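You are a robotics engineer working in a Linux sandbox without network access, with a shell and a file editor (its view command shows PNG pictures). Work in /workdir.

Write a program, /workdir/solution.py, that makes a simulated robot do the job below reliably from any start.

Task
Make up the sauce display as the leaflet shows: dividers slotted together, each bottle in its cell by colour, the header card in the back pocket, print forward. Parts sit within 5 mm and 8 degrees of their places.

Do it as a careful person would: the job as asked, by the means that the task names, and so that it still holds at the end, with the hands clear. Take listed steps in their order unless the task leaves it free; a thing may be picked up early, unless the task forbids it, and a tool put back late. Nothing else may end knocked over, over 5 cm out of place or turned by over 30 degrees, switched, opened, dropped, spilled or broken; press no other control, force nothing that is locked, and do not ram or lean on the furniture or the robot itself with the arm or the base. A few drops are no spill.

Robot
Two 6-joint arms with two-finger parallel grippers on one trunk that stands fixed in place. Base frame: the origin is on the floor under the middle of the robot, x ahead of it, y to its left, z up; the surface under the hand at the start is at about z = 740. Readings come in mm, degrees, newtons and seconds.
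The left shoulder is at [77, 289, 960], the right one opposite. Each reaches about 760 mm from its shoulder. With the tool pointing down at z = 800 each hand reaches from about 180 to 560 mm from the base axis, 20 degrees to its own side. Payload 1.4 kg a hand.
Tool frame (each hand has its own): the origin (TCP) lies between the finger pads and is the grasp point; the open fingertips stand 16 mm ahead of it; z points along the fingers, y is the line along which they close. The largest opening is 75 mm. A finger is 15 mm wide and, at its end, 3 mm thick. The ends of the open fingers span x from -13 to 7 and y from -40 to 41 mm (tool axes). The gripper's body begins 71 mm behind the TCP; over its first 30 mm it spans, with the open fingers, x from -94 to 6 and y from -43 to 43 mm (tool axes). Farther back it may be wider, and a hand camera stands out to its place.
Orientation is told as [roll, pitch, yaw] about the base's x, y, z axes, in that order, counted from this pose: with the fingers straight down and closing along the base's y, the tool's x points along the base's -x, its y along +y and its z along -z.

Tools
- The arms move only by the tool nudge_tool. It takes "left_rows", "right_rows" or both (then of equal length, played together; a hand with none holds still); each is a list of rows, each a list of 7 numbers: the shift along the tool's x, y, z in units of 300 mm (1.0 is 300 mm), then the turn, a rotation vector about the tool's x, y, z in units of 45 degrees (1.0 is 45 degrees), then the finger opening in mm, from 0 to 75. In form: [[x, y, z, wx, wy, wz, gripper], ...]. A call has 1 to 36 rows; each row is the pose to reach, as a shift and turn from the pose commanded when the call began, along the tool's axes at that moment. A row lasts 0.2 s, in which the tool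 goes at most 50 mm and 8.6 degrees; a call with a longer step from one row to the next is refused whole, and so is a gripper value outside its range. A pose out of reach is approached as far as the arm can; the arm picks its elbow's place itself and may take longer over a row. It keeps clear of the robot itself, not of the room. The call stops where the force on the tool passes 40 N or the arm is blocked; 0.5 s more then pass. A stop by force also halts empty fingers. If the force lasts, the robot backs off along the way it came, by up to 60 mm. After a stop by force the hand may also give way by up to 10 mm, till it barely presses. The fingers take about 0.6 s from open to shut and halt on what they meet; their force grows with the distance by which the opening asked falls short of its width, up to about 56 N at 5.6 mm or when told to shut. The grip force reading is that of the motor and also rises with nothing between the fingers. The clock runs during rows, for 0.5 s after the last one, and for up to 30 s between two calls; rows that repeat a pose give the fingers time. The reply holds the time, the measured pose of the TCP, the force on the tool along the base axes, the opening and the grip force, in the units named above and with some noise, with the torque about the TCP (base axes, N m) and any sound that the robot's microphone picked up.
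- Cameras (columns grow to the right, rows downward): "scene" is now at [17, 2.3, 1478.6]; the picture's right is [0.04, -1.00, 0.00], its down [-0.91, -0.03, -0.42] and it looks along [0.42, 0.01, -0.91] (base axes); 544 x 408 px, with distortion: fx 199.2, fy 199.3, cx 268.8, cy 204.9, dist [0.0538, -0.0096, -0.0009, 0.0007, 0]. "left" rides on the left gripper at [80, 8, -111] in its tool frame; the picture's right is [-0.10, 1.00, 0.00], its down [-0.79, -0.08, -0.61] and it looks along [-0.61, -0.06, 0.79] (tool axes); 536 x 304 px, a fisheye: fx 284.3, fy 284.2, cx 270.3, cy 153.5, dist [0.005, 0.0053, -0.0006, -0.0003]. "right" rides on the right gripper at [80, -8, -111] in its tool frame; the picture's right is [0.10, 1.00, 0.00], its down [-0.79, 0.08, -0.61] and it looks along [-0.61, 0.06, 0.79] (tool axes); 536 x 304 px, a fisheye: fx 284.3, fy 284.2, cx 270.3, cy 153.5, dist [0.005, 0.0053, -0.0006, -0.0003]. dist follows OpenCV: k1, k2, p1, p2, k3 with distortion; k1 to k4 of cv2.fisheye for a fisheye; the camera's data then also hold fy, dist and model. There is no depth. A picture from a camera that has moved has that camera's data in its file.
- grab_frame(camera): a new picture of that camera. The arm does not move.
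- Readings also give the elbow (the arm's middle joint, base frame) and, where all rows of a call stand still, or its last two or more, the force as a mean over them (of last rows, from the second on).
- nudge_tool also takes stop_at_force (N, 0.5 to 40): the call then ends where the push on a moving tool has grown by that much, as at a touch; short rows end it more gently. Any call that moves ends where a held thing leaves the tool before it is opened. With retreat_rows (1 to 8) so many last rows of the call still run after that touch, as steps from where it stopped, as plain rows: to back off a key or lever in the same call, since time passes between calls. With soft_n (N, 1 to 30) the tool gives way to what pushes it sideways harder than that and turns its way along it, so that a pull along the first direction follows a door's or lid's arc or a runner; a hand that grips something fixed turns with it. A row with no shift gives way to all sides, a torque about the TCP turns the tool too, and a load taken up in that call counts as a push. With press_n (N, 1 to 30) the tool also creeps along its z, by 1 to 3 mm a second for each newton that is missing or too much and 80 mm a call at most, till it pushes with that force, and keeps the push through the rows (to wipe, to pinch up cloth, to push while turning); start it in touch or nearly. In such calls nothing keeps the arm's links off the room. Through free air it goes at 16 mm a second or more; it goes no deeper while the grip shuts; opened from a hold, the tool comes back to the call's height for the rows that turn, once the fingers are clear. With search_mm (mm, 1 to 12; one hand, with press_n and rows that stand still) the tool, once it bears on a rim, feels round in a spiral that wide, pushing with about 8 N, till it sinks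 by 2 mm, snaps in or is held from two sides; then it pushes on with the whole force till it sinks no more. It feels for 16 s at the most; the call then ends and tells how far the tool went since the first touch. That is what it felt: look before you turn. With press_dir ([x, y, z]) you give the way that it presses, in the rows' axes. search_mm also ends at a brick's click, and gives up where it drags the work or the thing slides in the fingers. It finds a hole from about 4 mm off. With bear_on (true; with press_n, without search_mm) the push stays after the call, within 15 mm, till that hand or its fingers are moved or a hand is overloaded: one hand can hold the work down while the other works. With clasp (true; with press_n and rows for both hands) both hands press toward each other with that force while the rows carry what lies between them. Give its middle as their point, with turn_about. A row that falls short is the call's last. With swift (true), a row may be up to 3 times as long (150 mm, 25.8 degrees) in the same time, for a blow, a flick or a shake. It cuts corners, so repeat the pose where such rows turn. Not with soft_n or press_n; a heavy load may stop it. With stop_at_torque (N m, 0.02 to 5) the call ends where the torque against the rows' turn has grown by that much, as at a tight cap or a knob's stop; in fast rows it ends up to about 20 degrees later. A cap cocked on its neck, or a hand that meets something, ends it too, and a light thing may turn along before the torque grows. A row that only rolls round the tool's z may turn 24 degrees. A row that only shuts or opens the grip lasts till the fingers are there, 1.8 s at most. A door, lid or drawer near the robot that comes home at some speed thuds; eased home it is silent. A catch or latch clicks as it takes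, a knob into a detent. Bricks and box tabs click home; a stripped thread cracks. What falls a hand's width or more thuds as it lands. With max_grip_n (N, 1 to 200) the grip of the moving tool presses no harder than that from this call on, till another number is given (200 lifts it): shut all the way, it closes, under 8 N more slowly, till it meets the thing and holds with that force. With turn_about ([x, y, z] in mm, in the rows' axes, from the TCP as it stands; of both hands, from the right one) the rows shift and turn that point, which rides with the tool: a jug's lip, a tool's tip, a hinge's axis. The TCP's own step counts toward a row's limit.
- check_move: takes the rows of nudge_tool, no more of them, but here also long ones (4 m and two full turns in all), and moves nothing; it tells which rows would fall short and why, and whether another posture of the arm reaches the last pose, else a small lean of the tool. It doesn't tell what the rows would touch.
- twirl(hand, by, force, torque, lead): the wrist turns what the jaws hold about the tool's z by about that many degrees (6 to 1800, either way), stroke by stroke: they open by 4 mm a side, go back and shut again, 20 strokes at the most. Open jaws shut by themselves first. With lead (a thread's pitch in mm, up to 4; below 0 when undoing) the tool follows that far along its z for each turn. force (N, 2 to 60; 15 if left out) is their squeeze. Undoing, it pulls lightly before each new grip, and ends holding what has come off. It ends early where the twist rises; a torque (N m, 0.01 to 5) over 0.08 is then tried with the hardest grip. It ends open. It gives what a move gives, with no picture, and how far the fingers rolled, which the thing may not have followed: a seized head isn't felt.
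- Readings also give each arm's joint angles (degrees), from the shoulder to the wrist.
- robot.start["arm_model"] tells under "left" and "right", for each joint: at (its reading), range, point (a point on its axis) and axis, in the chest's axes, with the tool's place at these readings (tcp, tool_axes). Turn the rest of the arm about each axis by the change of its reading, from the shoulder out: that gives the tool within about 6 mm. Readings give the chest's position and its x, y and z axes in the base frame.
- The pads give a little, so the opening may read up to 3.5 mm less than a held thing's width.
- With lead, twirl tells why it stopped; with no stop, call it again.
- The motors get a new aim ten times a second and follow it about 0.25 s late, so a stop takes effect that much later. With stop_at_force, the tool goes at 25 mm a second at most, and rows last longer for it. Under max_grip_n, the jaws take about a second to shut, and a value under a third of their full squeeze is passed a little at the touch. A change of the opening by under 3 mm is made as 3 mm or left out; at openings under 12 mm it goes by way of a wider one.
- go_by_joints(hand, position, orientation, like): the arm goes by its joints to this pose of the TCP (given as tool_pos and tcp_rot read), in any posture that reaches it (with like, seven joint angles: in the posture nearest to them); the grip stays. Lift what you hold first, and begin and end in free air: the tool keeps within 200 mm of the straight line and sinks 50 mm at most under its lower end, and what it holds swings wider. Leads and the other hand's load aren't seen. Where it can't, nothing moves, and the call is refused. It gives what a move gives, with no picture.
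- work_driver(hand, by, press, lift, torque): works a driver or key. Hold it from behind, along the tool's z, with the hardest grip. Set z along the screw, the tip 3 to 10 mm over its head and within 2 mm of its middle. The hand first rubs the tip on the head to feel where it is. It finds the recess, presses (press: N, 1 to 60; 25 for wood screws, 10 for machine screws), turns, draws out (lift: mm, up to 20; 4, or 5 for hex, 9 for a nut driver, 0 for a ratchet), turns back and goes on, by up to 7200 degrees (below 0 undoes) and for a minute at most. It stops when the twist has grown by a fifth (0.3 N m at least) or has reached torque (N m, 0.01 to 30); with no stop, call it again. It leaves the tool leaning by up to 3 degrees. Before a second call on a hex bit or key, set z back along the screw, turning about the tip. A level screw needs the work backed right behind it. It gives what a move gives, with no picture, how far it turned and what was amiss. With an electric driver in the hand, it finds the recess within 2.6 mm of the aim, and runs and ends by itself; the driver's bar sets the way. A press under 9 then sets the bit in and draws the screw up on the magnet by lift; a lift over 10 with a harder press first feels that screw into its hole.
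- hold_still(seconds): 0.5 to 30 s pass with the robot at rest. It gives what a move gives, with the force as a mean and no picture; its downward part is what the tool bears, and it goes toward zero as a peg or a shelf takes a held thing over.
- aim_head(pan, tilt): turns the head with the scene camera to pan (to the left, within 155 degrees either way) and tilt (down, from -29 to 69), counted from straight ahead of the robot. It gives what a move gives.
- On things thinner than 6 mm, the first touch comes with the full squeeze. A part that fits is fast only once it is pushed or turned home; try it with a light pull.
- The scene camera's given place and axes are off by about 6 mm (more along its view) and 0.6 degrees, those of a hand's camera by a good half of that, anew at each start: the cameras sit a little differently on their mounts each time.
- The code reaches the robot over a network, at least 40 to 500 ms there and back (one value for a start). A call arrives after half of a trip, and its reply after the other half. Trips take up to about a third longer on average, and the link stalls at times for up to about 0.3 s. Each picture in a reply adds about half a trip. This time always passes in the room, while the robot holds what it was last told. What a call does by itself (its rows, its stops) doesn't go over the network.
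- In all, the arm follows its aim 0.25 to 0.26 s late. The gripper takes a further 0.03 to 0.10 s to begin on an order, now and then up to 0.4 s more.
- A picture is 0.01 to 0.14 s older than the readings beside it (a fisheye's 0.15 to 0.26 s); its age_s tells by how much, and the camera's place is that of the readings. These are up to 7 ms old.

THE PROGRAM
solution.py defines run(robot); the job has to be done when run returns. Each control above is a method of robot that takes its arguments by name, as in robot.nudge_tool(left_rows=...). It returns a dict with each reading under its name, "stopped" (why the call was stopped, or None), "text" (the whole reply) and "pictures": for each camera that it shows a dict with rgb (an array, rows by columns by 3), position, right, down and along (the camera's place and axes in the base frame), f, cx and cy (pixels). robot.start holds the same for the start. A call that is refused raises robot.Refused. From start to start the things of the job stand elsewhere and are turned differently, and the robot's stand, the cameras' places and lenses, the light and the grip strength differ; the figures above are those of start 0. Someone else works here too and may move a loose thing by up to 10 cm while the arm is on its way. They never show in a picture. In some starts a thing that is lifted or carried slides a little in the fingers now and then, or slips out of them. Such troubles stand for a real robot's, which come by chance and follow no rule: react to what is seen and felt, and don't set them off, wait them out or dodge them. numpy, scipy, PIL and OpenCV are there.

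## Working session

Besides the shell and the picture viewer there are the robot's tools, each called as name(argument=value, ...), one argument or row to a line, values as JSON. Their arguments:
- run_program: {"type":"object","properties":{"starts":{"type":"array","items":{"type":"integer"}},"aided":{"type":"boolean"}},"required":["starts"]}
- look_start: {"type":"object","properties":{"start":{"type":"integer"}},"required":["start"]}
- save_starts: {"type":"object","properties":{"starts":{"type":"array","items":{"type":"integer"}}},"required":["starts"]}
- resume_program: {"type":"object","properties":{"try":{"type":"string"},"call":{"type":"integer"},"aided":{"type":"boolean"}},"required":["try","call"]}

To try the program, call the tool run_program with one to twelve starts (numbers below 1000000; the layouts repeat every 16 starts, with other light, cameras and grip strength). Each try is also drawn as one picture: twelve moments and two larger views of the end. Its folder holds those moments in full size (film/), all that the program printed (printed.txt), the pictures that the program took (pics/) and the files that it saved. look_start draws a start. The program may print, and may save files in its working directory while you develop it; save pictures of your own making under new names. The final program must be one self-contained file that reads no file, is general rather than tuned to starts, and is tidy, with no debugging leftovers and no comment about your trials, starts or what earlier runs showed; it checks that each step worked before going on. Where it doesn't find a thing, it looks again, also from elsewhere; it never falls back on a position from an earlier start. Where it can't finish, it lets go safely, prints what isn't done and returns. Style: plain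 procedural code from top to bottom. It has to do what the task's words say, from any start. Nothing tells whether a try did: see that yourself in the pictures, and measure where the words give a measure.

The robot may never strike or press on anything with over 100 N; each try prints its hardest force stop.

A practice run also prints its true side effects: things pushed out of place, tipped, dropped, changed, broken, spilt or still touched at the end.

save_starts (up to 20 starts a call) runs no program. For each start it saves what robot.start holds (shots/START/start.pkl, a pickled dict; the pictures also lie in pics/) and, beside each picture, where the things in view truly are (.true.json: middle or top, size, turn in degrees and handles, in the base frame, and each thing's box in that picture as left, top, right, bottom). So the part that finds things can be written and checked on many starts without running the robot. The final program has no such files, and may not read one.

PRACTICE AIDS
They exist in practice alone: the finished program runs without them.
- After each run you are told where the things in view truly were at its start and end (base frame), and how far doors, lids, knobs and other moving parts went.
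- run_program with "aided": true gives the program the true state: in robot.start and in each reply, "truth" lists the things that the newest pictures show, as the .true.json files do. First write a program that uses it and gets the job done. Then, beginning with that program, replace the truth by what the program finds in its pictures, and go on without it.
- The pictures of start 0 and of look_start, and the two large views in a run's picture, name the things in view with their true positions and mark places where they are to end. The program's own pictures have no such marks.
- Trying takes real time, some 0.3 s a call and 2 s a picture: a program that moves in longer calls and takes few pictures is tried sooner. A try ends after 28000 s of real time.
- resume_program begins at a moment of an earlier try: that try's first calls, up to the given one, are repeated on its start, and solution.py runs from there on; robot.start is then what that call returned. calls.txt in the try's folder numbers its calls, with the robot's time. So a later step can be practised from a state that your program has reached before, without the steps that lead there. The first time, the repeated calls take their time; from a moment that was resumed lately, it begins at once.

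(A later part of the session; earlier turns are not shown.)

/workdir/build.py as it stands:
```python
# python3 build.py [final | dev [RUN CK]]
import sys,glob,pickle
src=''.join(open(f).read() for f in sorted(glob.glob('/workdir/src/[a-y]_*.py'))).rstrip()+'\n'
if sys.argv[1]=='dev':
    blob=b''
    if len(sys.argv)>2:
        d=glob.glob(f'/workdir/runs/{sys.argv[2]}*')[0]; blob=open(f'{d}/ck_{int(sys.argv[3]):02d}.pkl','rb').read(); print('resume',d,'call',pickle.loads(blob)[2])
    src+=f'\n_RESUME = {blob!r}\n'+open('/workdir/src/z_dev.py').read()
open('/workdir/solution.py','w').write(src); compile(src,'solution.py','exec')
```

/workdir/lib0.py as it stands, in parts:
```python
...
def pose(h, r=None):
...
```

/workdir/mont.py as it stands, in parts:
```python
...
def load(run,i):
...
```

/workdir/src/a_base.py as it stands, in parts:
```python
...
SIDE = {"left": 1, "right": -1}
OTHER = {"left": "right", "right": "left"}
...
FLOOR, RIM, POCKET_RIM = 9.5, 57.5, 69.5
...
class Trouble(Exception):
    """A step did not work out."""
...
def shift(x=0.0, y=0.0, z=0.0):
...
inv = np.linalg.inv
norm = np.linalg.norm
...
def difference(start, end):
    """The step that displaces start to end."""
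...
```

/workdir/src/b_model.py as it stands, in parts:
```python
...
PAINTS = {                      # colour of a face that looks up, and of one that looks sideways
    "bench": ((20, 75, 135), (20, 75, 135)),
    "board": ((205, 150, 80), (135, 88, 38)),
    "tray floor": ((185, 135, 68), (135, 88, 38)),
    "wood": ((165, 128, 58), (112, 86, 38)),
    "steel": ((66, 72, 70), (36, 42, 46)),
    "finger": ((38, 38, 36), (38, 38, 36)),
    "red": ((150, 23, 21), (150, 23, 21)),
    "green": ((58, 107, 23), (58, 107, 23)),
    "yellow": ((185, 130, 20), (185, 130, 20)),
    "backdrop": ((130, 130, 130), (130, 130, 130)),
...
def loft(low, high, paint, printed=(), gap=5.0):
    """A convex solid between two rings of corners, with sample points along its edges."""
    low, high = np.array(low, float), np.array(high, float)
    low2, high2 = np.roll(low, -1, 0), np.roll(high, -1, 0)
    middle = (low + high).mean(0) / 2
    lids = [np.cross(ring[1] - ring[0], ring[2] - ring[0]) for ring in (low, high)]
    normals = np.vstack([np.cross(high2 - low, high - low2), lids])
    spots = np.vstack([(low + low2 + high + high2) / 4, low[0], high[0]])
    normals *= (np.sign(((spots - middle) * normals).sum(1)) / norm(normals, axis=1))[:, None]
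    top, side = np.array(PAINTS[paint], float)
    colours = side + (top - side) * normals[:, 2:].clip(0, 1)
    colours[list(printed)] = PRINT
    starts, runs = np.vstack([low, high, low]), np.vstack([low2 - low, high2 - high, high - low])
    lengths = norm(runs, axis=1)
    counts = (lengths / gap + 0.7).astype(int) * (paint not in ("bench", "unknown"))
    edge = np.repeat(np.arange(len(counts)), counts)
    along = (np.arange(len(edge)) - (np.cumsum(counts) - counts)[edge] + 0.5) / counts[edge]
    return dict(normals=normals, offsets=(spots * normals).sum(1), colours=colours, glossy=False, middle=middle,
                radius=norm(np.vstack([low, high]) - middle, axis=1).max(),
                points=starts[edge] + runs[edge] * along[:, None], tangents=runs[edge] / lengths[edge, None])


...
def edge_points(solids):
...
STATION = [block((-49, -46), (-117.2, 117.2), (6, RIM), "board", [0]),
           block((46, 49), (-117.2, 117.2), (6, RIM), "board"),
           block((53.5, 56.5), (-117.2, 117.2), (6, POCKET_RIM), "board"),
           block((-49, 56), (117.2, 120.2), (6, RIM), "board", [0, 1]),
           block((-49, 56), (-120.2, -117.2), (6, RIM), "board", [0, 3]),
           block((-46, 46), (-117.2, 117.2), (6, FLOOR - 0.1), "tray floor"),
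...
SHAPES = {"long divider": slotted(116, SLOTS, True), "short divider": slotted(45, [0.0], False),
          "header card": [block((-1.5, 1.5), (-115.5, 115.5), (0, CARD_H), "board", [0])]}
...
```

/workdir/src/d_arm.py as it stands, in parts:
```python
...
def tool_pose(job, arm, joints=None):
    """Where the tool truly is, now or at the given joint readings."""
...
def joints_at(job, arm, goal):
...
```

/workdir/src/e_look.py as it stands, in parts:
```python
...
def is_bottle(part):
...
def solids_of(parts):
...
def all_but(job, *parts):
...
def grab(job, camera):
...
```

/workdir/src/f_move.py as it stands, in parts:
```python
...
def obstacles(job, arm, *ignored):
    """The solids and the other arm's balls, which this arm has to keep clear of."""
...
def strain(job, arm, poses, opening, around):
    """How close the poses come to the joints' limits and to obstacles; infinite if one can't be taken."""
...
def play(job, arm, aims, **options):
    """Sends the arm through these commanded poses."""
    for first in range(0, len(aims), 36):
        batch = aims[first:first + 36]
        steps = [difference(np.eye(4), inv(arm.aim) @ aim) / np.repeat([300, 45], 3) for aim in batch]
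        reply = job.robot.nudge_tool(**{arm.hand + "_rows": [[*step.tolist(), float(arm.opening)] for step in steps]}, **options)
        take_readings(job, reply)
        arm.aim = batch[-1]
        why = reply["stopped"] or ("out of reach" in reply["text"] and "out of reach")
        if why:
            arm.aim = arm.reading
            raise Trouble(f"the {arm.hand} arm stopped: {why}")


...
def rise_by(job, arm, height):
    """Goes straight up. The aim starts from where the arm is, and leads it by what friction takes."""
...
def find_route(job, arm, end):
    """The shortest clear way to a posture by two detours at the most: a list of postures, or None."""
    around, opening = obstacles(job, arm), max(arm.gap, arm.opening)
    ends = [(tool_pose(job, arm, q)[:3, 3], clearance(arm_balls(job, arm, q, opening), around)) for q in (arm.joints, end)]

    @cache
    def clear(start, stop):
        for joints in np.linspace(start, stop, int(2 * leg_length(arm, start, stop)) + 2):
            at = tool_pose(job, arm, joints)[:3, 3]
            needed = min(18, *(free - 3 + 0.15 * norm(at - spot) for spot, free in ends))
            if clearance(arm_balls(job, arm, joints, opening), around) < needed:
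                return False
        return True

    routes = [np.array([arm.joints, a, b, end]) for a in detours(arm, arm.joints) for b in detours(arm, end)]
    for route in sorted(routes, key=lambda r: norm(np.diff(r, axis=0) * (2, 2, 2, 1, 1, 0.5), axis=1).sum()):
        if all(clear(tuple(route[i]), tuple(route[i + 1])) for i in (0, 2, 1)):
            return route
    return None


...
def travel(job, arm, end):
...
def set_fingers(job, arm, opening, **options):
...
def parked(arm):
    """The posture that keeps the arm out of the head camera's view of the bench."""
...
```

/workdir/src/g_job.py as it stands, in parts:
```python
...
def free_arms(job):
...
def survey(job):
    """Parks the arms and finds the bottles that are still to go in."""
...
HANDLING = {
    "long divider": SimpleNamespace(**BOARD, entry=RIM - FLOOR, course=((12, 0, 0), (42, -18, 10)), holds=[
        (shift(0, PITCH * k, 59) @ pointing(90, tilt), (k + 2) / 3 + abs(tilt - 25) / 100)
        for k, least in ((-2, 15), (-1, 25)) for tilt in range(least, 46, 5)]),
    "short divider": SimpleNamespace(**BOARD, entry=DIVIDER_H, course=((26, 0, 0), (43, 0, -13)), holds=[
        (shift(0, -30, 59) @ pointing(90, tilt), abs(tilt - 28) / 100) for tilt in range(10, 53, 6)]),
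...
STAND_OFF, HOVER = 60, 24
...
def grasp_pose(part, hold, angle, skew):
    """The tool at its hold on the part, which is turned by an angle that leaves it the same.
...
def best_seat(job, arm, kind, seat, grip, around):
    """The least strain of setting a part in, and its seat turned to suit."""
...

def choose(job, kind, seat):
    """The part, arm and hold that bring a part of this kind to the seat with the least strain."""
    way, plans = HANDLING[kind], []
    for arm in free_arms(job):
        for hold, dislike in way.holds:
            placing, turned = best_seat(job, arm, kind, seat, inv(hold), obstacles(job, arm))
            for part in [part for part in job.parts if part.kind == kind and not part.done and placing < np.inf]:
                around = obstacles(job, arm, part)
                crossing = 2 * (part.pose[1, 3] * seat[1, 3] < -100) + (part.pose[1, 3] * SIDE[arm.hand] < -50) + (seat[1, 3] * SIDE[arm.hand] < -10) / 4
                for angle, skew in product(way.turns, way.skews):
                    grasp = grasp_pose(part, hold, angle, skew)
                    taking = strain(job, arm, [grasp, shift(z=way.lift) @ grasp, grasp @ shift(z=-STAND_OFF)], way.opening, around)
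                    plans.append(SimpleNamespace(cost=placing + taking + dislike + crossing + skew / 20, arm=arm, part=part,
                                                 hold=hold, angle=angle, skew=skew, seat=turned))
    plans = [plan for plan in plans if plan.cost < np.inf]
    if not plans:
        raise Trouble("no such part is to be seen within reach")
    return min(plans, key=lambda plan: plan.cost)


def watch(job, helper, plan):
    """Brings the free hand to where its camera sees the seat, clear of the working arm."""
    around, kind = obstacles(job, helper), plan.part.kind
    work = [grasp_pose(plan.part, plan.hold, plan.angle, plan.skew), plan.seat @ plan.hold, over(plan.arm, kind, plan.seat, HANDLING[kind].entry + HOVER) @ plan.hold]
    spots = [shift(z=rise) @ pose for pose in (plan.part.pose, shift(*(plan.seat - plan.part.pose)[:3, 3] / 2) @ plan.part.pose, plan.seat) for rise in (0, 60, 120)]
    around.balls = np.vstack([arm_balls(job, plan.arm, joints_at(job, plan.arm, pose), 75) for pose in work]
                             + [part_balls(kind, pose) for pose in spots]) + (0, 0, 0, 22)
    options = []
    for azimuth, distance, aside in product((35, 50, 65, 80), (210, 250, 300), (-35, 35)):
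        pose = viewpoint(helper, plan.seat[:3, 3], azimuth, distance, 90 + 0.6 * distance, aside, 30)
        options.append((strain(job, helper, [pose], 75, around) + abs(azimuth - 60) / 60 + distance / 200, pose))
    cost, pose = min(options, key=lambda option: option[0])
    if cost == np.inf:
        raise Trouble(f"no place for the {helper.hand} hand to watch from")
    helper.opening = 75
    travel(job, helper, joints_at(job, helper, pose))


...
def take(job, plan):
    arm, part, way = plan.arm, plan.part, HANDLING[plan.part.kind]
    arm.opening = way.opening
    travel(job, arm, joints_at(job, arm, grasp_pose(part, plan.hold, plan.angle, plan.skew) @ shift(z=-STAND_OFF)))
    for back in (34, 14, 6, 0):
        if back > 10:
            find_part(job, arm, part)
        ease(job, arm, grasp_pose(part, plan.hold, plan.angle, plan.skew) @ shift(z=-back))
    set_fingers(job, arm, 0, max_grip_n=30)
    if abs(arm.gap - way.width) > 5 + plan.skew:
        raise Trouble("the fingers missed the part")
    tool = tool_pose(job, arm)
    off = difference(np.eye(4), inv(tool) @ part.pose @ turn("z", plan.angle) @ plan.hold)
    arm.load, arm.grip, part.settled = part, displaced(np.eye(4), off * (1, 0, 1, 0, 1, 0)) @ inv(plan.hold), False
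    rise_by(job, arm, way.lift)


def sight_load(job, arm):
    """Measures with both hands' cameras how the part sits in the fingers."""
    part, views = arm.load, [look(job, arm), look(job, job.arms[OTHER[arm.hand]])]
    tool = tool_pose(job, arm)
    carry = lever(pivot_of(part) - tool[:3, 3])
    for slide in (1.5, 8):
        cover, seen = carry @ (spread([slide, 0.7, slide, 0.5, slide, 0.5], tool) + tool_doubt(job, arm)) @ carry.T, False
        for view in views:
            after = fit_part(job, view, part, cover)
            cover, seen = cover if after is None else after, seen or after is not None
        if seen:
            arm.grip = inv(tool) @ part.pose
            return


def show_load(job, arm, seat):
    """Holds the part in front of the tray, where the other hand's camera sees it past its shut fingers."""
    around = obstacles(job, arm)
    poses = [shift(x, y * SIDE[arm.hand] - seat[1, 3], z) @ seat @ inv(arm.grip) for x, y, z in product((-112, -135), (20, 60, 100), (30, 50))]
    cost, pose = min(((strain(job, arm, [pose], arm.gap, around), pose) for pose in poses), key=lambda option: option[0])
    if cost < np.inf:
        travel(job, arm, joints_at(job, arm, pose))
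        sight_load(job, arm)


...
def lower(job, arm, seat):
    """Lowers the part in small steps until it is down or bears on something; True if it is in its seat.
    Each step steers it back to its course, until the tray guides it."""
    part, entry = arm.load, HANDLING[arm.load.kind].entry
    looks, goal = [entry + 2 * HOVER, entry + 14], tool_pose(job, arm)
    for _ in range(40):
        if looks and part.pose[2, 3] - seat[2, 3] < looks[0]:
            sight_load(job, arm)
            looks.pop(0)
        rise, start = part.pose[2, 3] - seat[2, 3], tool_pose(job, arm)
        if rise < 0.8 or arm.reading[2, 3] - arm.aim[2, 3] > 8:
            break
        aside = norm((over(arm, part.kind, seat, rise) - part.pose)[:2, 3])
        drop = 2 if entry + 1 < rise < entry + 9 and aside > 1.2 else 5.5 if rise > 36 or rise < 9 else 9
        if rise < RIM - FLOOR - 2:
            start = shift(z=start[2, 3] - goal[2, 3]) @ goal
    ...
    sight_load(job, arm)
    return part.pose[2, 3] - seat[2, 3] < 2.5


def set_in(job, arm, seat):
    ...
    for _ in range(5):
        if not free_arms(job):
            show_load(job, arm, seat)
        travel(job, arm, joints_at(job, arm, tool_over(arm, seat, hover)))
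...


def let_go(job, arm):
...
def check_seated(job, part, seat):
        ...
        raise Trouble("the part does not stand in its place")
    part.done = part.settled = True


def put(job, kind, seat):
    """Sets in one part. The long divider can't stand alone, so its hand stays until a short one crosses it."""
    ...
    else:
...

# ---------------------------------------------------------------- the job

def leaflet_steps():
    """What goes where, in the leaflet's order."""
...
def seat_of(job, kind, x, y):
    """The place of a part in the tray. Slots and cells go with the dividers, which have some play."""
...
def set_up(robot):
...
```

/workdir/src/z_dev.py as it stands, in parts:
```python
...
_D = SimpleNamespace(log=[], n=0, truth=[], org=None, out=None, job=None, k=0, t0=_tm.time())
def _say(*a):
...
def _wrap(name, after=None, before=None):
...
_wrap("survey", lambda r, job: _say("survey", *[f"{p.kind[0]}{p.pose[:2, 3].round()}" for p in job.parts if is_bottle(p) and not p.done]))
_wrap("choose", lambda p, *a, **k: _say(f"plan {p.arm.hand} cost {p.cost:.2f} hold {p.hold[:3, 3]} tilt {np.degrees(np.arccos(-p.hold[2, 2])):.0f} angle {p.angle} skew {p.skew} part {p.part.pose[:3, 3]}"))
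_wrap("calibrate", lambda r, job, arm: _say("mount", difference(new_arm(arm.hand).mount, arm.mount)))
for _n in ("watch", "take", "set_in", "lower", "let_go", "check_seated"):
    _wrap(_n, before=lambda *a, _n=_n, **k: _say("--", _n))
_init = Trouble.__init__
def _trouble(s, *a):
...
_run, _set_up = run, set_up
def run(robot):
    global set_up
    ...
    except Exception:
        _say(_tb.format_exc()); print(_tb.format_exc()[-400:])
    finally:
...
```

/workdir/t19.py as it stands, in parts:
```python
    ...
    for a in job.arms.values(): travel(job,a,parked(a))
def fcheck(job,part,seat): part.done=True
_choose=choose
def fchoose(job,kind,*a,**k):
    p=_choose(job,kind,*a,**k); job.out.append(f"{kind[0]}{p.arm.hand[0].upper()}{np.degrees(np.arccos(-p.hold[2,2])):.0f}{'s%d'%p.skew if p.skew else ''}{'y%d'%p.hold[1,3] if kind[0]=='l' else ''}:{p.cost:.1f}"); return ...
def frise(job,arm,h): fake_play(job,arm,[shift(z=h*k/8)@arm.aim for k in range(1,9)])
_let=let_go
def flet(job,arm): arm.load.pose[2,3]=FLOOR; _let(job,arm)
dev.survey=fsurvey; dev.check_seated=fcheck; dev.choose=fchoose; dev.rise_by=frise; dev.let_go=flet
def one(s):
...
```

```bash
cd /workdir; python3 - <<'E'
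p='src/b_model.py'; s=open(p).read()
s=s.replace("((150, 23, 21), (150, 23, 21))","((205, 45, 38), (150, 23, 21))").replace("((58, 107, 23), (58, 107, 23))","((95, 150, 38), (58, 107, 23))").replace("((185, 130, 20), (185, 130, 20))","((230, 175, 40), (185, 130, 20))")
s=s.replace('''    top, side = np.array(PAINTS[paint], float)
    colours = side + (top - side) * normals[:, 2:].clip(0, 1)
''','''    colours = np.where(normals[:, 2:] > 0.7, *np.array(PAINTS[paint], float))
''')
open(p,'w').write(s)

p='src/f_move.py'; s=open(p).read()
s=s.replace("    def clear(start, stop):","    def clear(start, stop, margin):").replace("needed = min(18, *(free - 3 + 0.15 * norm(at - spot) for spot, free in ends))","needed = min(margin, *(free - 3 + margin * norm(at - spot) / 120 for spot, free in ends))")
s=s.replace('''    for route in sorted(routes, key=lambda r: norm(np.diff(r, axis=0) * (2, 2, 2, 1, 1, 0.5), axis=1).sum()):
        if all(clear(tuple(route[i]), tuple(route[i + 1])) for i in (0, 2, 1)):
''','''    routes.sort(key=lambda r: norm(np.diff(r, axis=0) * (2, 2, 2, 1, 1, 0.5), axis=1).sum())
    for margin, route in product((18, 8), routes):
        if all(clear(tuple(route[i]), tuple(route[i + 1]), margin) for i in (0, 2, 1)):
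''')
s=s.replace('''            raise Trouble(f"the {arm.hand} arm stopped: {why}")
''','''            raise Trouble(f"the {arm.hand} arm stopped: {why}")
''')
open(p,'w').write(s)

p='src/g_job.py'; s=open(p).read()
a=s.index("def choose("); b=s.index("def watch(")
s=s[:a]+'''def choose(job, parts, seat):
    """The part, arm and hold that get one of these like parts to the seat with the least strain."""
    way, plans = HANDLING[parts[0].kind], [SimpleNamespace(cost=np.inf)]
    for arm, (hold, dislike) in product(free_arms(job), way.holds):
        placing, turned = best_seat(job, arm, parts[0].kind, seat, inv(hold), obstacles(job, arm))
        for part in parts if placing < np.inf else []:
            around = obstacles(job, arm, part)
            crossing = 2 * (part.pose[1, 3] * seat[1, 3] < -100) + (part.pose[1, 3] * SIDE[arm.hand] < -50) + (seat[1, 3] * SIDE[arm.hand] < -10) / 4
            for angle, skew in product(way.turns, way.skews):
                grasp = grasp_pose(part, hold, angle, skew)
                taking = strain(job, arm, [grasp, shift(z=way.lift) @ grasp, grasp @ shift(z=-STAND_OFF)], way.opening, around)
                plans.append(SimpleNamespace(cost=placing + taking + dislike + crossing + skew / 20, arm=arm, part=part,
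                                             hold=hold, angle=angle, skew=skew, seat=turned))
    return min(plans, key=lambda plan: plan.cost)


def clearing_plan(job, parts, seat, cost):
    """The plan that sets aside the bottle which is most in the way, or None if that gains little."""
    gains = [(choose(SimpleNamespace(**{**vars(job), "parts": all_but(job, other)}), parts, seat).cost, other)
             for other in all_but(job, *parts) if is_bottle(other) and not other.done]
    for rest, other in sorted(gains, key=lambda gain: gain[0]):
        if rest < cost - 1:
            spots = np.array([(x, y * np.sign(other.pose[1, 3])) for x in range(-160, 41, 20) for y in range(200, 421, 20)])
            room = cdist(spots, edge_points(STATION + solids_of(job.parts))[:, :2]).min(1)
            plan = choose(job, [other], shift(*spots[room.argmax()]))
            if plan.cost < np.inf:
                return plan
    return None


'''+s[b:]
s=s.replace("product((35, 50, 65, 80), (210, 250, 300), (-35, 35))","product((20, 35, 50, 65, 80), (210, 250, 300, 360), (-35, 35))")
s=s.replace('''    if cost == np.inf:
        raise Trouble(f"no place for the {helper.hand} hand to watch from")
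    helper.opening = 75
    travel(job, helper, joints_at(job, helper, pose))
''','''    if cost < np.inf:
        helper.opening = 75
        travel(job, helper, joints_at(job, helper, pose))
''')
s=s.replace('''    sight_load(job, arm)
    return part.pose[2, 3] - seat[2, 3] < 2.5''','''    return part.pose[2, 3] - seat[2, 3] < 2.5''')
s=s.replace("        if not free_arms(job):\n","        if not free_arms(job) and not is_bottle(part):\n")
s=s.replace("    part.done = part.settled = True\n","    part.settled = True\n")
a=s.index("def put("); b=s.index("# ---------------------------------------------------------------- the job")
s=s[:a]+'''def carry_out(job, plan):
    """The long divider can't stand alone, so its hand stays until a short one crosses it."""
    helper = job.arms[OTHER[plan.arm.hand]]
    if not helper.load:
        watch(job, helper, plan)
    take(job, plan)
    set_in(job, plan.arm, plan.seat)
    if plan.part.kind == "long divider":
        job.lead = SIDE[plan.arm.hand]
    else:
        let_go(job, plan.arm)
    if helper.load and plan.part.kind == "short divider":
        let_go(job, helper)
    check_seated(job, plan.part, plan.seat)


def put(job, kind, seat):
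    """Sets a part of this kind in its seat, after setting aside bottles that are in the way."""
    for _ in range(3):
        if len(free_arms(job)) == 2:
            survey(job)
        parts = [part for part in job.parts if part.kind == kind and not part.done]
        if not parts:
            raise Trouble("no such part is to be seen")
        plan = choose(job, parts, seat)
        clearing = plan.cost > 3.2 and clearing_plan(job, parts, seat, plan.cost)
        if not clearing:
            break
        carry_out(job, clearing)
    if clearing or plan.cost == np.inf:
        raise Trouble("the part is not within reach")
    carry_out(job, plan)
    plan.part.done = True


'''+s[b:]
open(p,'w').write(s)
p='t19.py'; s=open(p).read()
s=s.replace("def fcheck(job,part,seat): part.done=True","def fcheck(job,part,seat): pass")
a=s.index("_choose=choose"); b=s.index("def frise")
s=s[:a]+'''_co=carry_out
def fco(job,p):
    kind=p.part.kind; job.w=HANDLING[kind].width
    job.out.append(f"{'*' if p.seat[2,3]<1 else ''}{kind[0]}{p.arm.hand[0].upper()}{np.degrees(np.arccos(-p.hold[2,2])):.0f}{'s%d'%p.skew if p.skew else ''}{'y%d'%p.hold[1,3] if kind[0]=='l' else ''}:{p.cost:.1f}"); _co(job,p)
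def fwatch(job,h,p):
    q=h.joints; _w(job,h,p)
    if norm(q-h.joints)<1: job.out[-1]+='NOWATCH'
_w=watch; dev.watch=fwatch
'''+s[b:]
s=s.replace("dev.choose=fchoose","dev.carry_out=fco").replace("def flet(job,arm): arm.load.pose[2,3]=FLOOR; _let(job,arm)","def flet(job,arm): arm.load.pose[2,3]=FLOOR*(abs(arm.load.pose[1,3])<130); _let(job,arm)")
open(p,'w').write(s)
p='src/z_dev.py'; s=open(p).read()
a=s.index('_wrap("choose"'); b=s.index('_wrap("calibrate"')
s=s[:a]+'''_wrap("carry_out", before=lambda job, p: _say(f"plan {p.part.kind} {p.arm.hand} cost {p.cost:.2f} hold {p.hold[:3, 3]} tilt {np.degrees(np.arccos(-p.hold[2, 2])):.0f} angle {p.angle} skew {p.skew} part {p.part.pose[:3, 3]} seat {p.seat[:3, 3]}"))
'''+s[b:]
open(p,'w').write(s)
E
time python3 t19.py
```

```text
L0 [465.   0.] lR15y-94:0.8 sL28:2.3 sR28:1.0 sL22:1.5 sR22:1.4 yL32:0.4 gL39:0.5 gR39:0.5 rL39:0.6 rR32:0.5 yR25:0.4 gL25:1.0 gR25:0.9 rL25:1.1 rR25:1.0 hL72s6:1.6 [25s, 826s]
L1 [515. 100.] lL15y-94:1.0 sR28:2.4 sL22:1.4 *gR25:0.1NOWATCH sR28:2.1 sL22:1.7 yL39:0.4 gL39:0.9 gR46:0.7 rL39:0.7 rR46:0.8 yR46:0.7 gL25:1.0 gR46:1.0 rL32:1.1 rR32:1.0 hR89s6:1.6 [24s, 893s]
L2 [515.  50.] lR25y-94:0.8 sL40:3.2 sR22:1.8 sL16:1.7 sR22:2.1 yL32:0.4 gL39:0.6 gR39:0.7 rL39:0.6 rR39:0.7 yR39:0.6 gL25:1.0 gR46:1.1 rL25:1.0 rR32:1.0 hR85s6:1.8 [21s, 840s]
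L3 [515. 100.] lL15y-94:1.2 sR28:2.0 sL28:0.9 sR28:2.3 sL28:1.2 yL32:0.4 gL39:0.6 gR46:1.0 rL39:0.8 rR46:0.7 yR46:0.7 gL25:0.9 gR46:1.0 rL32:1.0 rR46:0.9 hR89s6:1.6 [22s, 858s]
L4 [465. 150.] lL15y-94:1.1 sR28:2.0 sL28:1.3 *yR25:0.3 sR34:1.8 sL22:1.6 yL25:0.3 gL32:0.6 gR39:0.9 rL32:0.7 rR39:0.6 yR46:1.0 gL25:1.0 gR39:1.2 rL25:0.9 rR32:1.0 hR85:1.1 [28s, 905s]
L5 [515.   0.] lR15y-94:0.9 sL28:2.0 sR28:1.5 sL22:1.5 sR28:1.5 yL39:0.4 gL39:0.7 gR39:0.7 rL39:0.7 rR39:0.6 yR32:0.5 gL32:1.0 gR32:1.0 rL25:1.0 rR25:1.0 hL77s12:2.1 [23s, 842s]
L6 [565.   0.] lL25y-94:1.8 sR34:1.9 !!short divider AssertionError(array([-19.09,  74.38, -69.84,  76.78, -23.54,  69.1 ])) ['fco', 'carry_out'] [1s, 77s]
L7 [515.   0.] lL15y-94:0.9 sR22:2.5 sL16:1.7 sR22:1.8 sL34:1.7 yL39:0.5 gL39:0.6 gR39:0.6 rL39:0.6 rR39:0.7 yR32:0.5 gL32:1.0 gR32:1.0 rL25:1.0 rR32:0.9 hL77s12:2.1 [22s, 842s]
L8 [515. 150.] lL15y-94:1.1 *rR25:0.1 sR34:2.0 sL22:1.7 *gR25:0.1 sR40:1.7 sL22:1.8 yL46:0.5 gL39:0.7 gR53:0.8 rL39:0.9 rR53:0.8 yR53:0.9 gL25:1.0 gR46:1.0 rL32:0.9 rR39:1.1 hR89s12:1.6 [27s, 949s]
L9 [515. -50.] lR15y-94:0.9 *yL25:0.2 sL28:2.5 sR34:1.5 sL22:2.1 sR22:2.7 yR32:0.4 gL39:0.8 gR39:0.6 rL39:0.7 rR39:0.7 yL39:0.5 gL32:1.1 gR25:0.9 rL32:0.9 rR25:0.9 hL85s6:1.8 [24s, 884s]
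L10 [465. 150.] lL15y-94:1.1 sR28:2.2 sL28:1.0 sR34:2.4 sL22:1.6 yL25:0.3 gL32:0.6 gR39:0.8 rL32:0.7 rR39:0.6 yR46:0.8 gL25:1.0 gR46:1.0 rL25:1.0 rR46:1.0 hR85:1.1 [22s, 848s]
L11 [515.   0.] lR15y-94:0.9 sL28:3.0 sR28:1.3 sL22:1.7 sR34:1.7 yL39:0.4 gL39:0.8 gR39:0.7 rL39:0.6 rR39:0.6 yR32:0.5 gL32:1.0 gR25:1.0 rL32:0.9 rR25:1.0 hL77s12:2.1 [21s, 834s]
L12 [465.   0.] lR15y-94:0.8 sL34:2.2 sR16:1.5 sL16:1.9 sR22:1.7 yR32:0.4 gL39:0.6 gR39:0.5 rL39:0.6 rR32:0.6 yL25:0.5 gL25:1.0 gR25:1.0 rL25:1.0 rR25:1.0 hL72s6:1.6 [24s, 839s]
L13 [515.   0.] lL15y-94:0.9 sR34:1.7 sL28:1.5 sR28:1.1 sL22:1.6 yL39:0.5 gL39:0.7 gR39:0.6 rL39:0.6 rR39:0.8 yR32:0.7 gL32:1.1 gR25:1.0 rL32:1.0 rR25:1.0 hL77s12:2.1 [23s, 837s]
L14 [565. -50.] lR25y-94:1.3 sL34:1.8 sR34:1.6 *rL32:0.3NOWATCH sL34:1.2 sR34:2.4 yR39:0.6 gL53:1.0 gR39:1.0 rL46:0.9 rR39:0.9 yL53:0.6 gL46:1.1 gR46:1.1 rL46:1.0 rR32:0.9 hL89s18:2.4 [23s, 904s]
L15 [465. 100.] lR15y-94:0.8 sL28:2.6 sR28:1.5 sL16:1.6 sR22:2.0 yL25:0.5 gL32:0.7 gR39:0.5 rL32:0.6 rR39:0.6 yR39:0.7 gL25:0.9 gR32:1.0 rL25:1.0 rR32:1.0 hR81:1.2 [24s, 839s]
real	3m5.629s
user	5m51.091s
sys	0m1.738s
```

```bash
cd /workdir; python3 - <<'E'
p='src/g_job.py'; s=open(p).read()
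a=s.index("def run(robot)")
s=s[:a]+'''def recover(job):
    for arm in job.arms.values():
        if arm.load and arm.gap < HANDLING[arm.load.kind].width - 2:
            arm.load.pose, arm.load = arm.origin, None
        if arm.load and not arm.load.done:
            raise Trouble("still holding")
        if not arm.load:
            set_fingers(job, arm, max(arm.opening, arm.gap + 15, 30) if arm.gap < 55 else arm.opening)
            rise_by(job, arm, 30)


def run(robot):
    job = set_up(robot)
    for kind, x, y in leaflet_steps()[sum(part.done for part in job.parts):]:
        for _ in range(3):
            try:
                put(job, kind, seat_of(job, kind, x, y))
                break
            except Trouble as trouble:
                print(f"{kind}: {trouble}")
                recover(job)
        else:
            break
    for arm in free_arms(job):
        travel(job, arm, parked(arm))
'''
s=s.replace("    tool = tool_pose(job, arm)\n    off = difference(np.eye(4), inv(tool)","    tool, arm.origin = tool_pose(job, arm), part.pose\n    off = difference(np.eye(4), inv(tool)")
open(p,'w').write(s)
p='src/z_dev.py'; s=open(p).read()
s=s.replace('''_init = Trouble.__init__''','''def _photos(job):
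    for c in ("scene", "left", "right"): grab(job, c)
    _say("TRUTH", [(t["name"][:7], (np.array(t["centre"]) - _D.org).tolist(), t["tilt"], t["yaw"]) for t in _D.truth if "bottle" in t["name"] or t["name"] in SHAPES])
_wrap("recover", before=_photos)
_init = Trouble.__init__''')
s=s.replace("print(_tb.format_exc()[-400:])","print(_tb.format_exc()[-150:])")
open(p,'w').write(s)
E
sed -i 's/\[2:4\]}/[3:]}/' t19.py; python3 t19.py 6; python3 build.py dev
```

```text
L6 [565.   0.] lL25y-94:1.8 sR34:1.9 !!short divider AssertionError(array([-19.09,  74.38, -69.84,  76.78, -23.54,  69.1 ])) ['carry_out', 'flet', 'let_go', 'frise', 'fake_play'] [1s, 77s]
```

run_program(
  starts=[17,18,22,24],
  aided=true,
)

```text
start 17: the program ran to its end; ended at 997 s after 635 calls; force stops 0; side effects: show bottle7 is still touched; picture: runs/012_start17/film.png
truly, at the start (base frame, mm): long divider middle [385.0, 100.0, 780.0], turned -90.0 degrees; short divider middle [610.0, 350.0, 780.0], turned 0.0 degrees; short divider middle [610.0, 295.0, 780.0], turned 0.0 degrees; short divider middle [610.0, -95.0, 780.0], turned 0.0 degrees; short divider middle [610.0, -150.0, 780.0], turned 0.0 degrees; header card middle [640.0, 100.0, 838.0], turned -90.0 degrees; red sauce bottle middle [474.0, 348.0, 796.0], turned -64.0 degrees; red sauce bottle middle [506.0, 263.0, 796.0], turned 13.0 degrees; green sauce bottle middle [364.0, 317.0, 796.0], turned 65.0 degrees; green sauce bottle middle [356.0, 393.0, 796.0], turned 178.0 degrees; yellow sauce bottle middle [399.0, -196.0, 796.0], turned 3.0 degrees; yellow sauce bottle middle [626.0, 415.0, 796.0], turned 153.0 degrees; green sauce bottle middle [442.0, -79.0, 796.0], turned 85.0 degrees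; green sauce bottle middle [603.0, -233.0, 796.0], turned -145.0 degrees; red sauce bottle middle [349.0, -85.0, 796.0], turned -168.0 degrees; red sauce bottle middle [517.0, -102.0, 796.0], turned -72.0 degrees
truly, at the end (base frame, mm): long divider middle [517.0, 101.0, 784.0], turned -90.0 degrees; short divider middle [517.0, 125.0, 784.0], turned -11.0 degrees; short divider middle [517.0, 172.0, 784.0], turned 12.0 degrees; short divider middle [517.0, 77.0, 784.0], turned -11.0 degrees; short divider middle [516.0, 30.0, 784.0], turned -2.0 degrees; header card middle [642.0, 100.0, 839.0], turned -90.0 degrees; red sauce bottle middle [474.0, 348.0, 796.0], turned -64.0 degrees; red sauce bottle middle [506.0, 263.0, 796.0], turned 13.0 degrees; green sauce bottle middle [540.0, 146.0, 806.0], turned -10.0 degrees; green sauce bottle middle [599.0, 135.0, 760.0], turned -4.0 degrees; yellow sauce bottle middle [399.0, -196.0, 796.0], turned 3.0 degrees; yellow sauce bottle middle [539.0, 96.0, 806.0], turned 119.0 degrees; green sauce bottle middle [355.0, -321.0, 796.0], turned 55.0 degrees; green sauce bottle middle [535.0, 50.0, 890.0], turned -27.0 degrees; red sauce bottle middle [349.0, -85.0, 796.0], turned -168.0 degrees; red sauce bottle middle [476.0, -321.0, 796.0], turned -73.0 degrees
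green: the left arm stopped: stopped in row 5 (left hand): the held thing left the tool; the commanded pose is now the measured one
green: the right arm stopped: stopped in row 5 (right hand): the held thing left the tool; the commanded pose is now the measured one
green: the part does not go in
, line 1235, in g
    r = f(*a, **k)
  File "solution.py", line 1175, in recover
    raise Trouble("still holding")
<run_path>.Trouble: still holding

start 18: the program ran to its end; ended at 1312 s after 819 calls; force stops 0; side effects: show header is still touched; picture: runs/012_start18/film.png
truly, at the start (base frame, mm): long divider middle [385.0, 50.0, 780.0], turned -90.0 degrees; short divider middle [610.0, 300.0, 780.0], turned 0.0 degrees; short divider middle [610.0, 245.0, 780.0], turned 0.0 degrees; short divider middle [610.0, -145.0, 780.0], turned 0.0 degrees; short divider middle [610.0, -200.0, 780.0], turned 0.0 degrees; header card middle [640.0, 50.0, 838.0], turned -90.0 degrees; red sauce bottle middle [383.0, 371.0, 796.0], turned -83.0 degrees; red sauce bottle middle [468.0, 256.0, 796.0], turned 14.0 degrees; green sauce bottle middle [360.0, 282.0, 796.0], turned -66.0 degrees; green sauce bottle middle [577.0, 353.0, 796.0], turned 152.0 degrees; yellow sauce bottle middle [365.0, -228.0, 796.0], turned -146.0 degrees; yellow sauce bottle middle [479.0, 370.0, 796.0], turned -160.0 degrees; green sauce bottle middle [466.0, -124.0, 796.0], turned -155.0 degrees; green sauce bottle middle [521.0, -388.0, 796.0], turned -145.0 degrees; red sauce bottle middle [475.0, -205.0, 796.0], turned -94.0 degrees; red sauce bottle middle [450.0, -297.0, 796.0], turned 116.0 degrees
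truly, at the end (base frame, mm): long divider middle [516.0, 50.0, 784.0], turned -90.0 degrees; short divider middle [516.0, 73.0, 784.0], turned -1.0 degrees; short divider middle [516.0, 121.0, 784.0], turned 0.0 degrees; short divider middle [516.0, 27.0, 784.0], turned 0.0 degrees; short divider middle [516.0, -21.0, 784.0], turned 2.0 degrees; header card middle [565.0, 46.0, 920.0], turned -90.0 degrees; red sauce bottle middle [491.0, 144.0, 806.0], turned -113.0 degrees; red sauce bottle middle [541.0, 144.0, 806.0], turned -47.0 degrees; green sauce bottle middle [492.0, 96.0, 806.0], turned -63.0 degrees; green sauce bottle middle [539.0, 95.0, 806.0], turned 21.0 degrees; yellow sauce bottle middle [541.0, 50.0, 806.0], turned -161.0 degrees; yellow sauce bottle middle [493.0, 49.0, 806.0], turned -159.0 degrees; green sauce bottle middle [494.0, 5.0, 806.0], turned -110.0 degrees; green sauce bottle middle [541.0, 5.0, 806.0], turned -56.0 degrees; red sauce bottle middle [491.0, -45.0, 806.0], turned -109.0 degrees; red sauce bottle middle [540.0, -42.0, 806.0], turned 161.0 degrees
header card: the part does not go in
, line 1235, in g
    r = f(*a, **k)
  File "solution.py", line 1175, in recover
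    raise Trouble("still holding")
<run_path>.Trouble: still holding

start 22: the program ran to its end; ended at 1341 s after 701 calls; force stops 0; side effects: none; picture: runs/012_start22/film.png
truly, at the start (base frame, mm): long divider middle [435.0, 0.0, 780.0], turned -90.0 degrees; short divider middle [660.0, 250.0, 780.0], turned 0.0 degrees; short divider middle [660.0, 195.0, 780.0], turned 0.0 degrees; short divider middle [660.0, -195.0, 780.0], turned 0.0 degrees; short divider middle [660.0, -250.0, 780.0], turned 0.0 degrees; header card middle [690.0, 0.0, 838.0], turned -90.0 degrees; red sauce bottle middle [394.0, 303.0, 796.0], turned 53.0 degrees; red sauce bottle middle [533.0, 164.0, 796.0], turned -80.0 degrees; green sauce bottle middle [467.0, 169.0, 796.0], turned -64.0 degrees; green sauce bottle middle [534.0, 402.0, 796.0], turned -70.0 degrees; yellow sauce bottle middle [393.0, -307.0, 796.0], turned 13.0 degrees; yellow sauce bottle middle [523.0, 241.0, 796.0], turned -94.0 degrees; green sauce bottle middle [530.0, -181.0, 796.0], turned -136.0 degrees; green sauce bottle middle [522.0, -366.0, 796.0], turned -136.0 degrees; red sauce bottle middle [418.0, -226.0, 796.0], turned -121.0 degrees; red sauce bottle middle [517.0, -302.0, 796.0], turned 90.0 degrees
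truly, at the end (base frame, mm): long divider middle [566.0, -1.0, 784.0], turned -90.0 degrees; short divider middle [566.0, 22.0, 784.0], turned 0.0 degrees; short divider middle [565.0, 70.0, 784.0], turned 0.0 degrees; short divider middle [566.0, -25.0, 784.0], turned 1.0 degrees; short divider middle [566.0, -72.0, 784.0], turned 0.0 degrees; header card middle [690.0, 0.0, 838.0], turned -90.0 degrees; red sauce bottle middle [543.0, 93.0, 806.0], turned 38.0 degrees; red sauce bottle middle [591.0, 93.0, 806.0], turned -110.0 degrees; green sauce bottle middle [591.0, 44.0, 806.0], turned -109.0 degrees; green sauce bottle middle [540.0, 45.0, 806.0], turned -115.0 degrees; yellow sauce bottle middle [591.0, 0.0, 806.0], turned -1.0 degrees; yellow sauce bottle middle [544.0, -3.0, 806.0], turned -64.0 degrees; green sauce bottle middle [591.0, -47.0, 806.0], turned -106.0 degrees; green sauce bottle middle [542.0, -47.0, 806.0], turned -135.0 degrees; red sauce bottle middle [591.0, -95.0, 806.0], turned -46.0 degrees; red sauce bottle middle [542.0, -95.0, 806.0], turned 135.0 degrees
header card: the part is not where it was
header card: the part is not where it was
header card: the part is not where it was

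start 24: the program ran to its end; ended at 589 s after 343 calls; force stops 0; side effects: none; picture: runs/012_start24/film.png
truly, at the start (base frame, mm): long divider middle [385.0, 150.0, 780.0], turned -90.0 degrees; short divider middle [610.0, 400.0, 780.0], turned 0.0 degrees; short divider middle [610.0, 345.0, 780.0], turned 0.0 degrees; short divider middle [610.0, -45.0, 780.0], turned 0.0 degrees; short divider middle [610.0, -100.0, 780.0], turned 0.0 degrees; header card middle [640.0, 150.0, 838.0], turned -90.0 degrees; red sauce bottle middle [457.0, 403.0, 796.0], turned 33.0 degrees; red sauce bottle middle [522.0, 357.0, 796.0], turned -2.0 degrees; green sauce bottle middle [452.0, 324.0, 796.0], turned 87.0 degrees; green sauce bottle middle [362.0, 508.0, 796.0], turned 126.0 degrees; yellow sauce bottle middle [361.0, -152.0, 796.0], turned 150.0 degrees; yellow sauce bottle middle [630.0, 498.0, 796.0], turned -121.0 degrees; green sauce bottle middle [498.0, -44.0, 796.0], turned -87.0 degrees; green sauce bottle middle [581.0, -256.0, 796.0], turned 121.0 degrees; red sauce bottle middle [341.0, 59.0, 796.0], turned 158.0 degrees; red sauce bottle middle [381.0, -57.0, 796.0], turned -62.0 degrees
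truly, at the end (base frame, mm): long divider middle [515.0, 151.0, 784.0], turned -89.0 degrees; short divider middle [515.0, 222.0, 784.0], turned 0.0 degrees; short divider middle [610.0, 345.0, 780.0], turned 0.0 degrees; short divider middle [515.0, 128.0, 784.0], turned 0.0 degrees; short divider middle [516.0, 81.0, 784.0], turned 1.0 degrees; header card middle [640.0, 150.0, 838.0], turned -90.0 degrees; red sauce bottle middle [457.0, 403.0, 796.0], turned 33.0 degrees; red sauce bottle middle [522.0, 357.0, 796.0], turned -2.0 degrees; green sauce bottle middle [452.0, 324.0, 796.0], turned 87.0 degrees; green sauce bottle middle [362.0, 508.0, 796.0], turned 126.0 degrees; yellow sauce bottle middle [361.0, -152.0, 796.0], turned 150.0 degrees; yellow sauce bottle middle [630.0, 498.0, 796.0], turned -121.0 degrees; green sauce bottle middle [475.0, -170.0, 796.0], turned -102.0 degrees; green sauce bottle middle [581.0, -256.0, 796.0], turned 121.0 degrees; red sauce bottle middle [433.0, -271.0, 796.0], turned 113.0 degrees; red sauce bottle middle [381.0, -57.0, 796.0], turned -62.0 degrees
short divider: the part is not where it was
short divider: the part is not where it was
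short divider: the part is not where it was
```

```bash
cd /workdir; for d in runs/012*; do echo $d; grep -c "=====" $d/trace.txt; grep "TROUBLE\|end real" $d/trace.txt | cut -c1-250; done
```

```text
runs/012_start17
10
[461] TROUBLE the left arm stopped: stopped in row 5 (left hand): the held thing left the tool; the commanded pose is now the measured one clock: 729.0
[534] TROUBLE the right arm stopped: stopped in row 5 (right hand): the held thing left the tool; the commanded pose is now the measured one clock: 859.7
[630] TROUBLE the part does not go in 
[635] TROUBLE still holding 
[635] end real 1204s
runs/012_start18
16
[814] TROUBLE the part does not go in 
[819] TROUBLE still holding 
[819] end real 1504s
runs/012_start22
18
[664] TROUBLE the part is not where it was 
[678] TROUBLE the part is not where it was 
[692] TROUBLE the part is not where it was 
[701] end real 1284s
runs/012_start24
7
[304] TROUBLE the part is not where it was 
[319] TROUBLE the part is not where it was 
[334] TROUBLE the part is not where it was 
[343] end real 611s
```

```bash
cd /workdir; ls; wc -l src/*; ls runs | tail -20
```

```text
ba.py
build.py
dev.py
geo0.py
kin.py
lib0.py
model0.py
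mont.py
pics
reach1.py
runs
shots
solution.py
src
start0
t1.py
t10.py
t11.py
t12.py
t13.py
t14.py
t15.py
t16.py
t17.py
t18.py
t19.py
t2.py
t20.py
t21.py
t22.py
t23.py
t24.py
t3.py
t4.py
t5.py
t6.py
t7.py
t8.py
t9.py
tmp
tr.sh
up.py
vis0.py
   94 src/a_base.py
  127 src/b_model.py
  188 src/c_vision.py
  113 src/d_arm.py
  164 src/e_look.py
  151 src/f_move.py
  357 src/g_job.py
   93 src/z_dev.py
 1287 total
002_start1
003_start2
004_start0
005_start0
006_start12
006_start13
006_start2
007_start0
008_start0
009_start0
010_start0
011_start0
012_start17
012_start18
012_start22
012_start24
```

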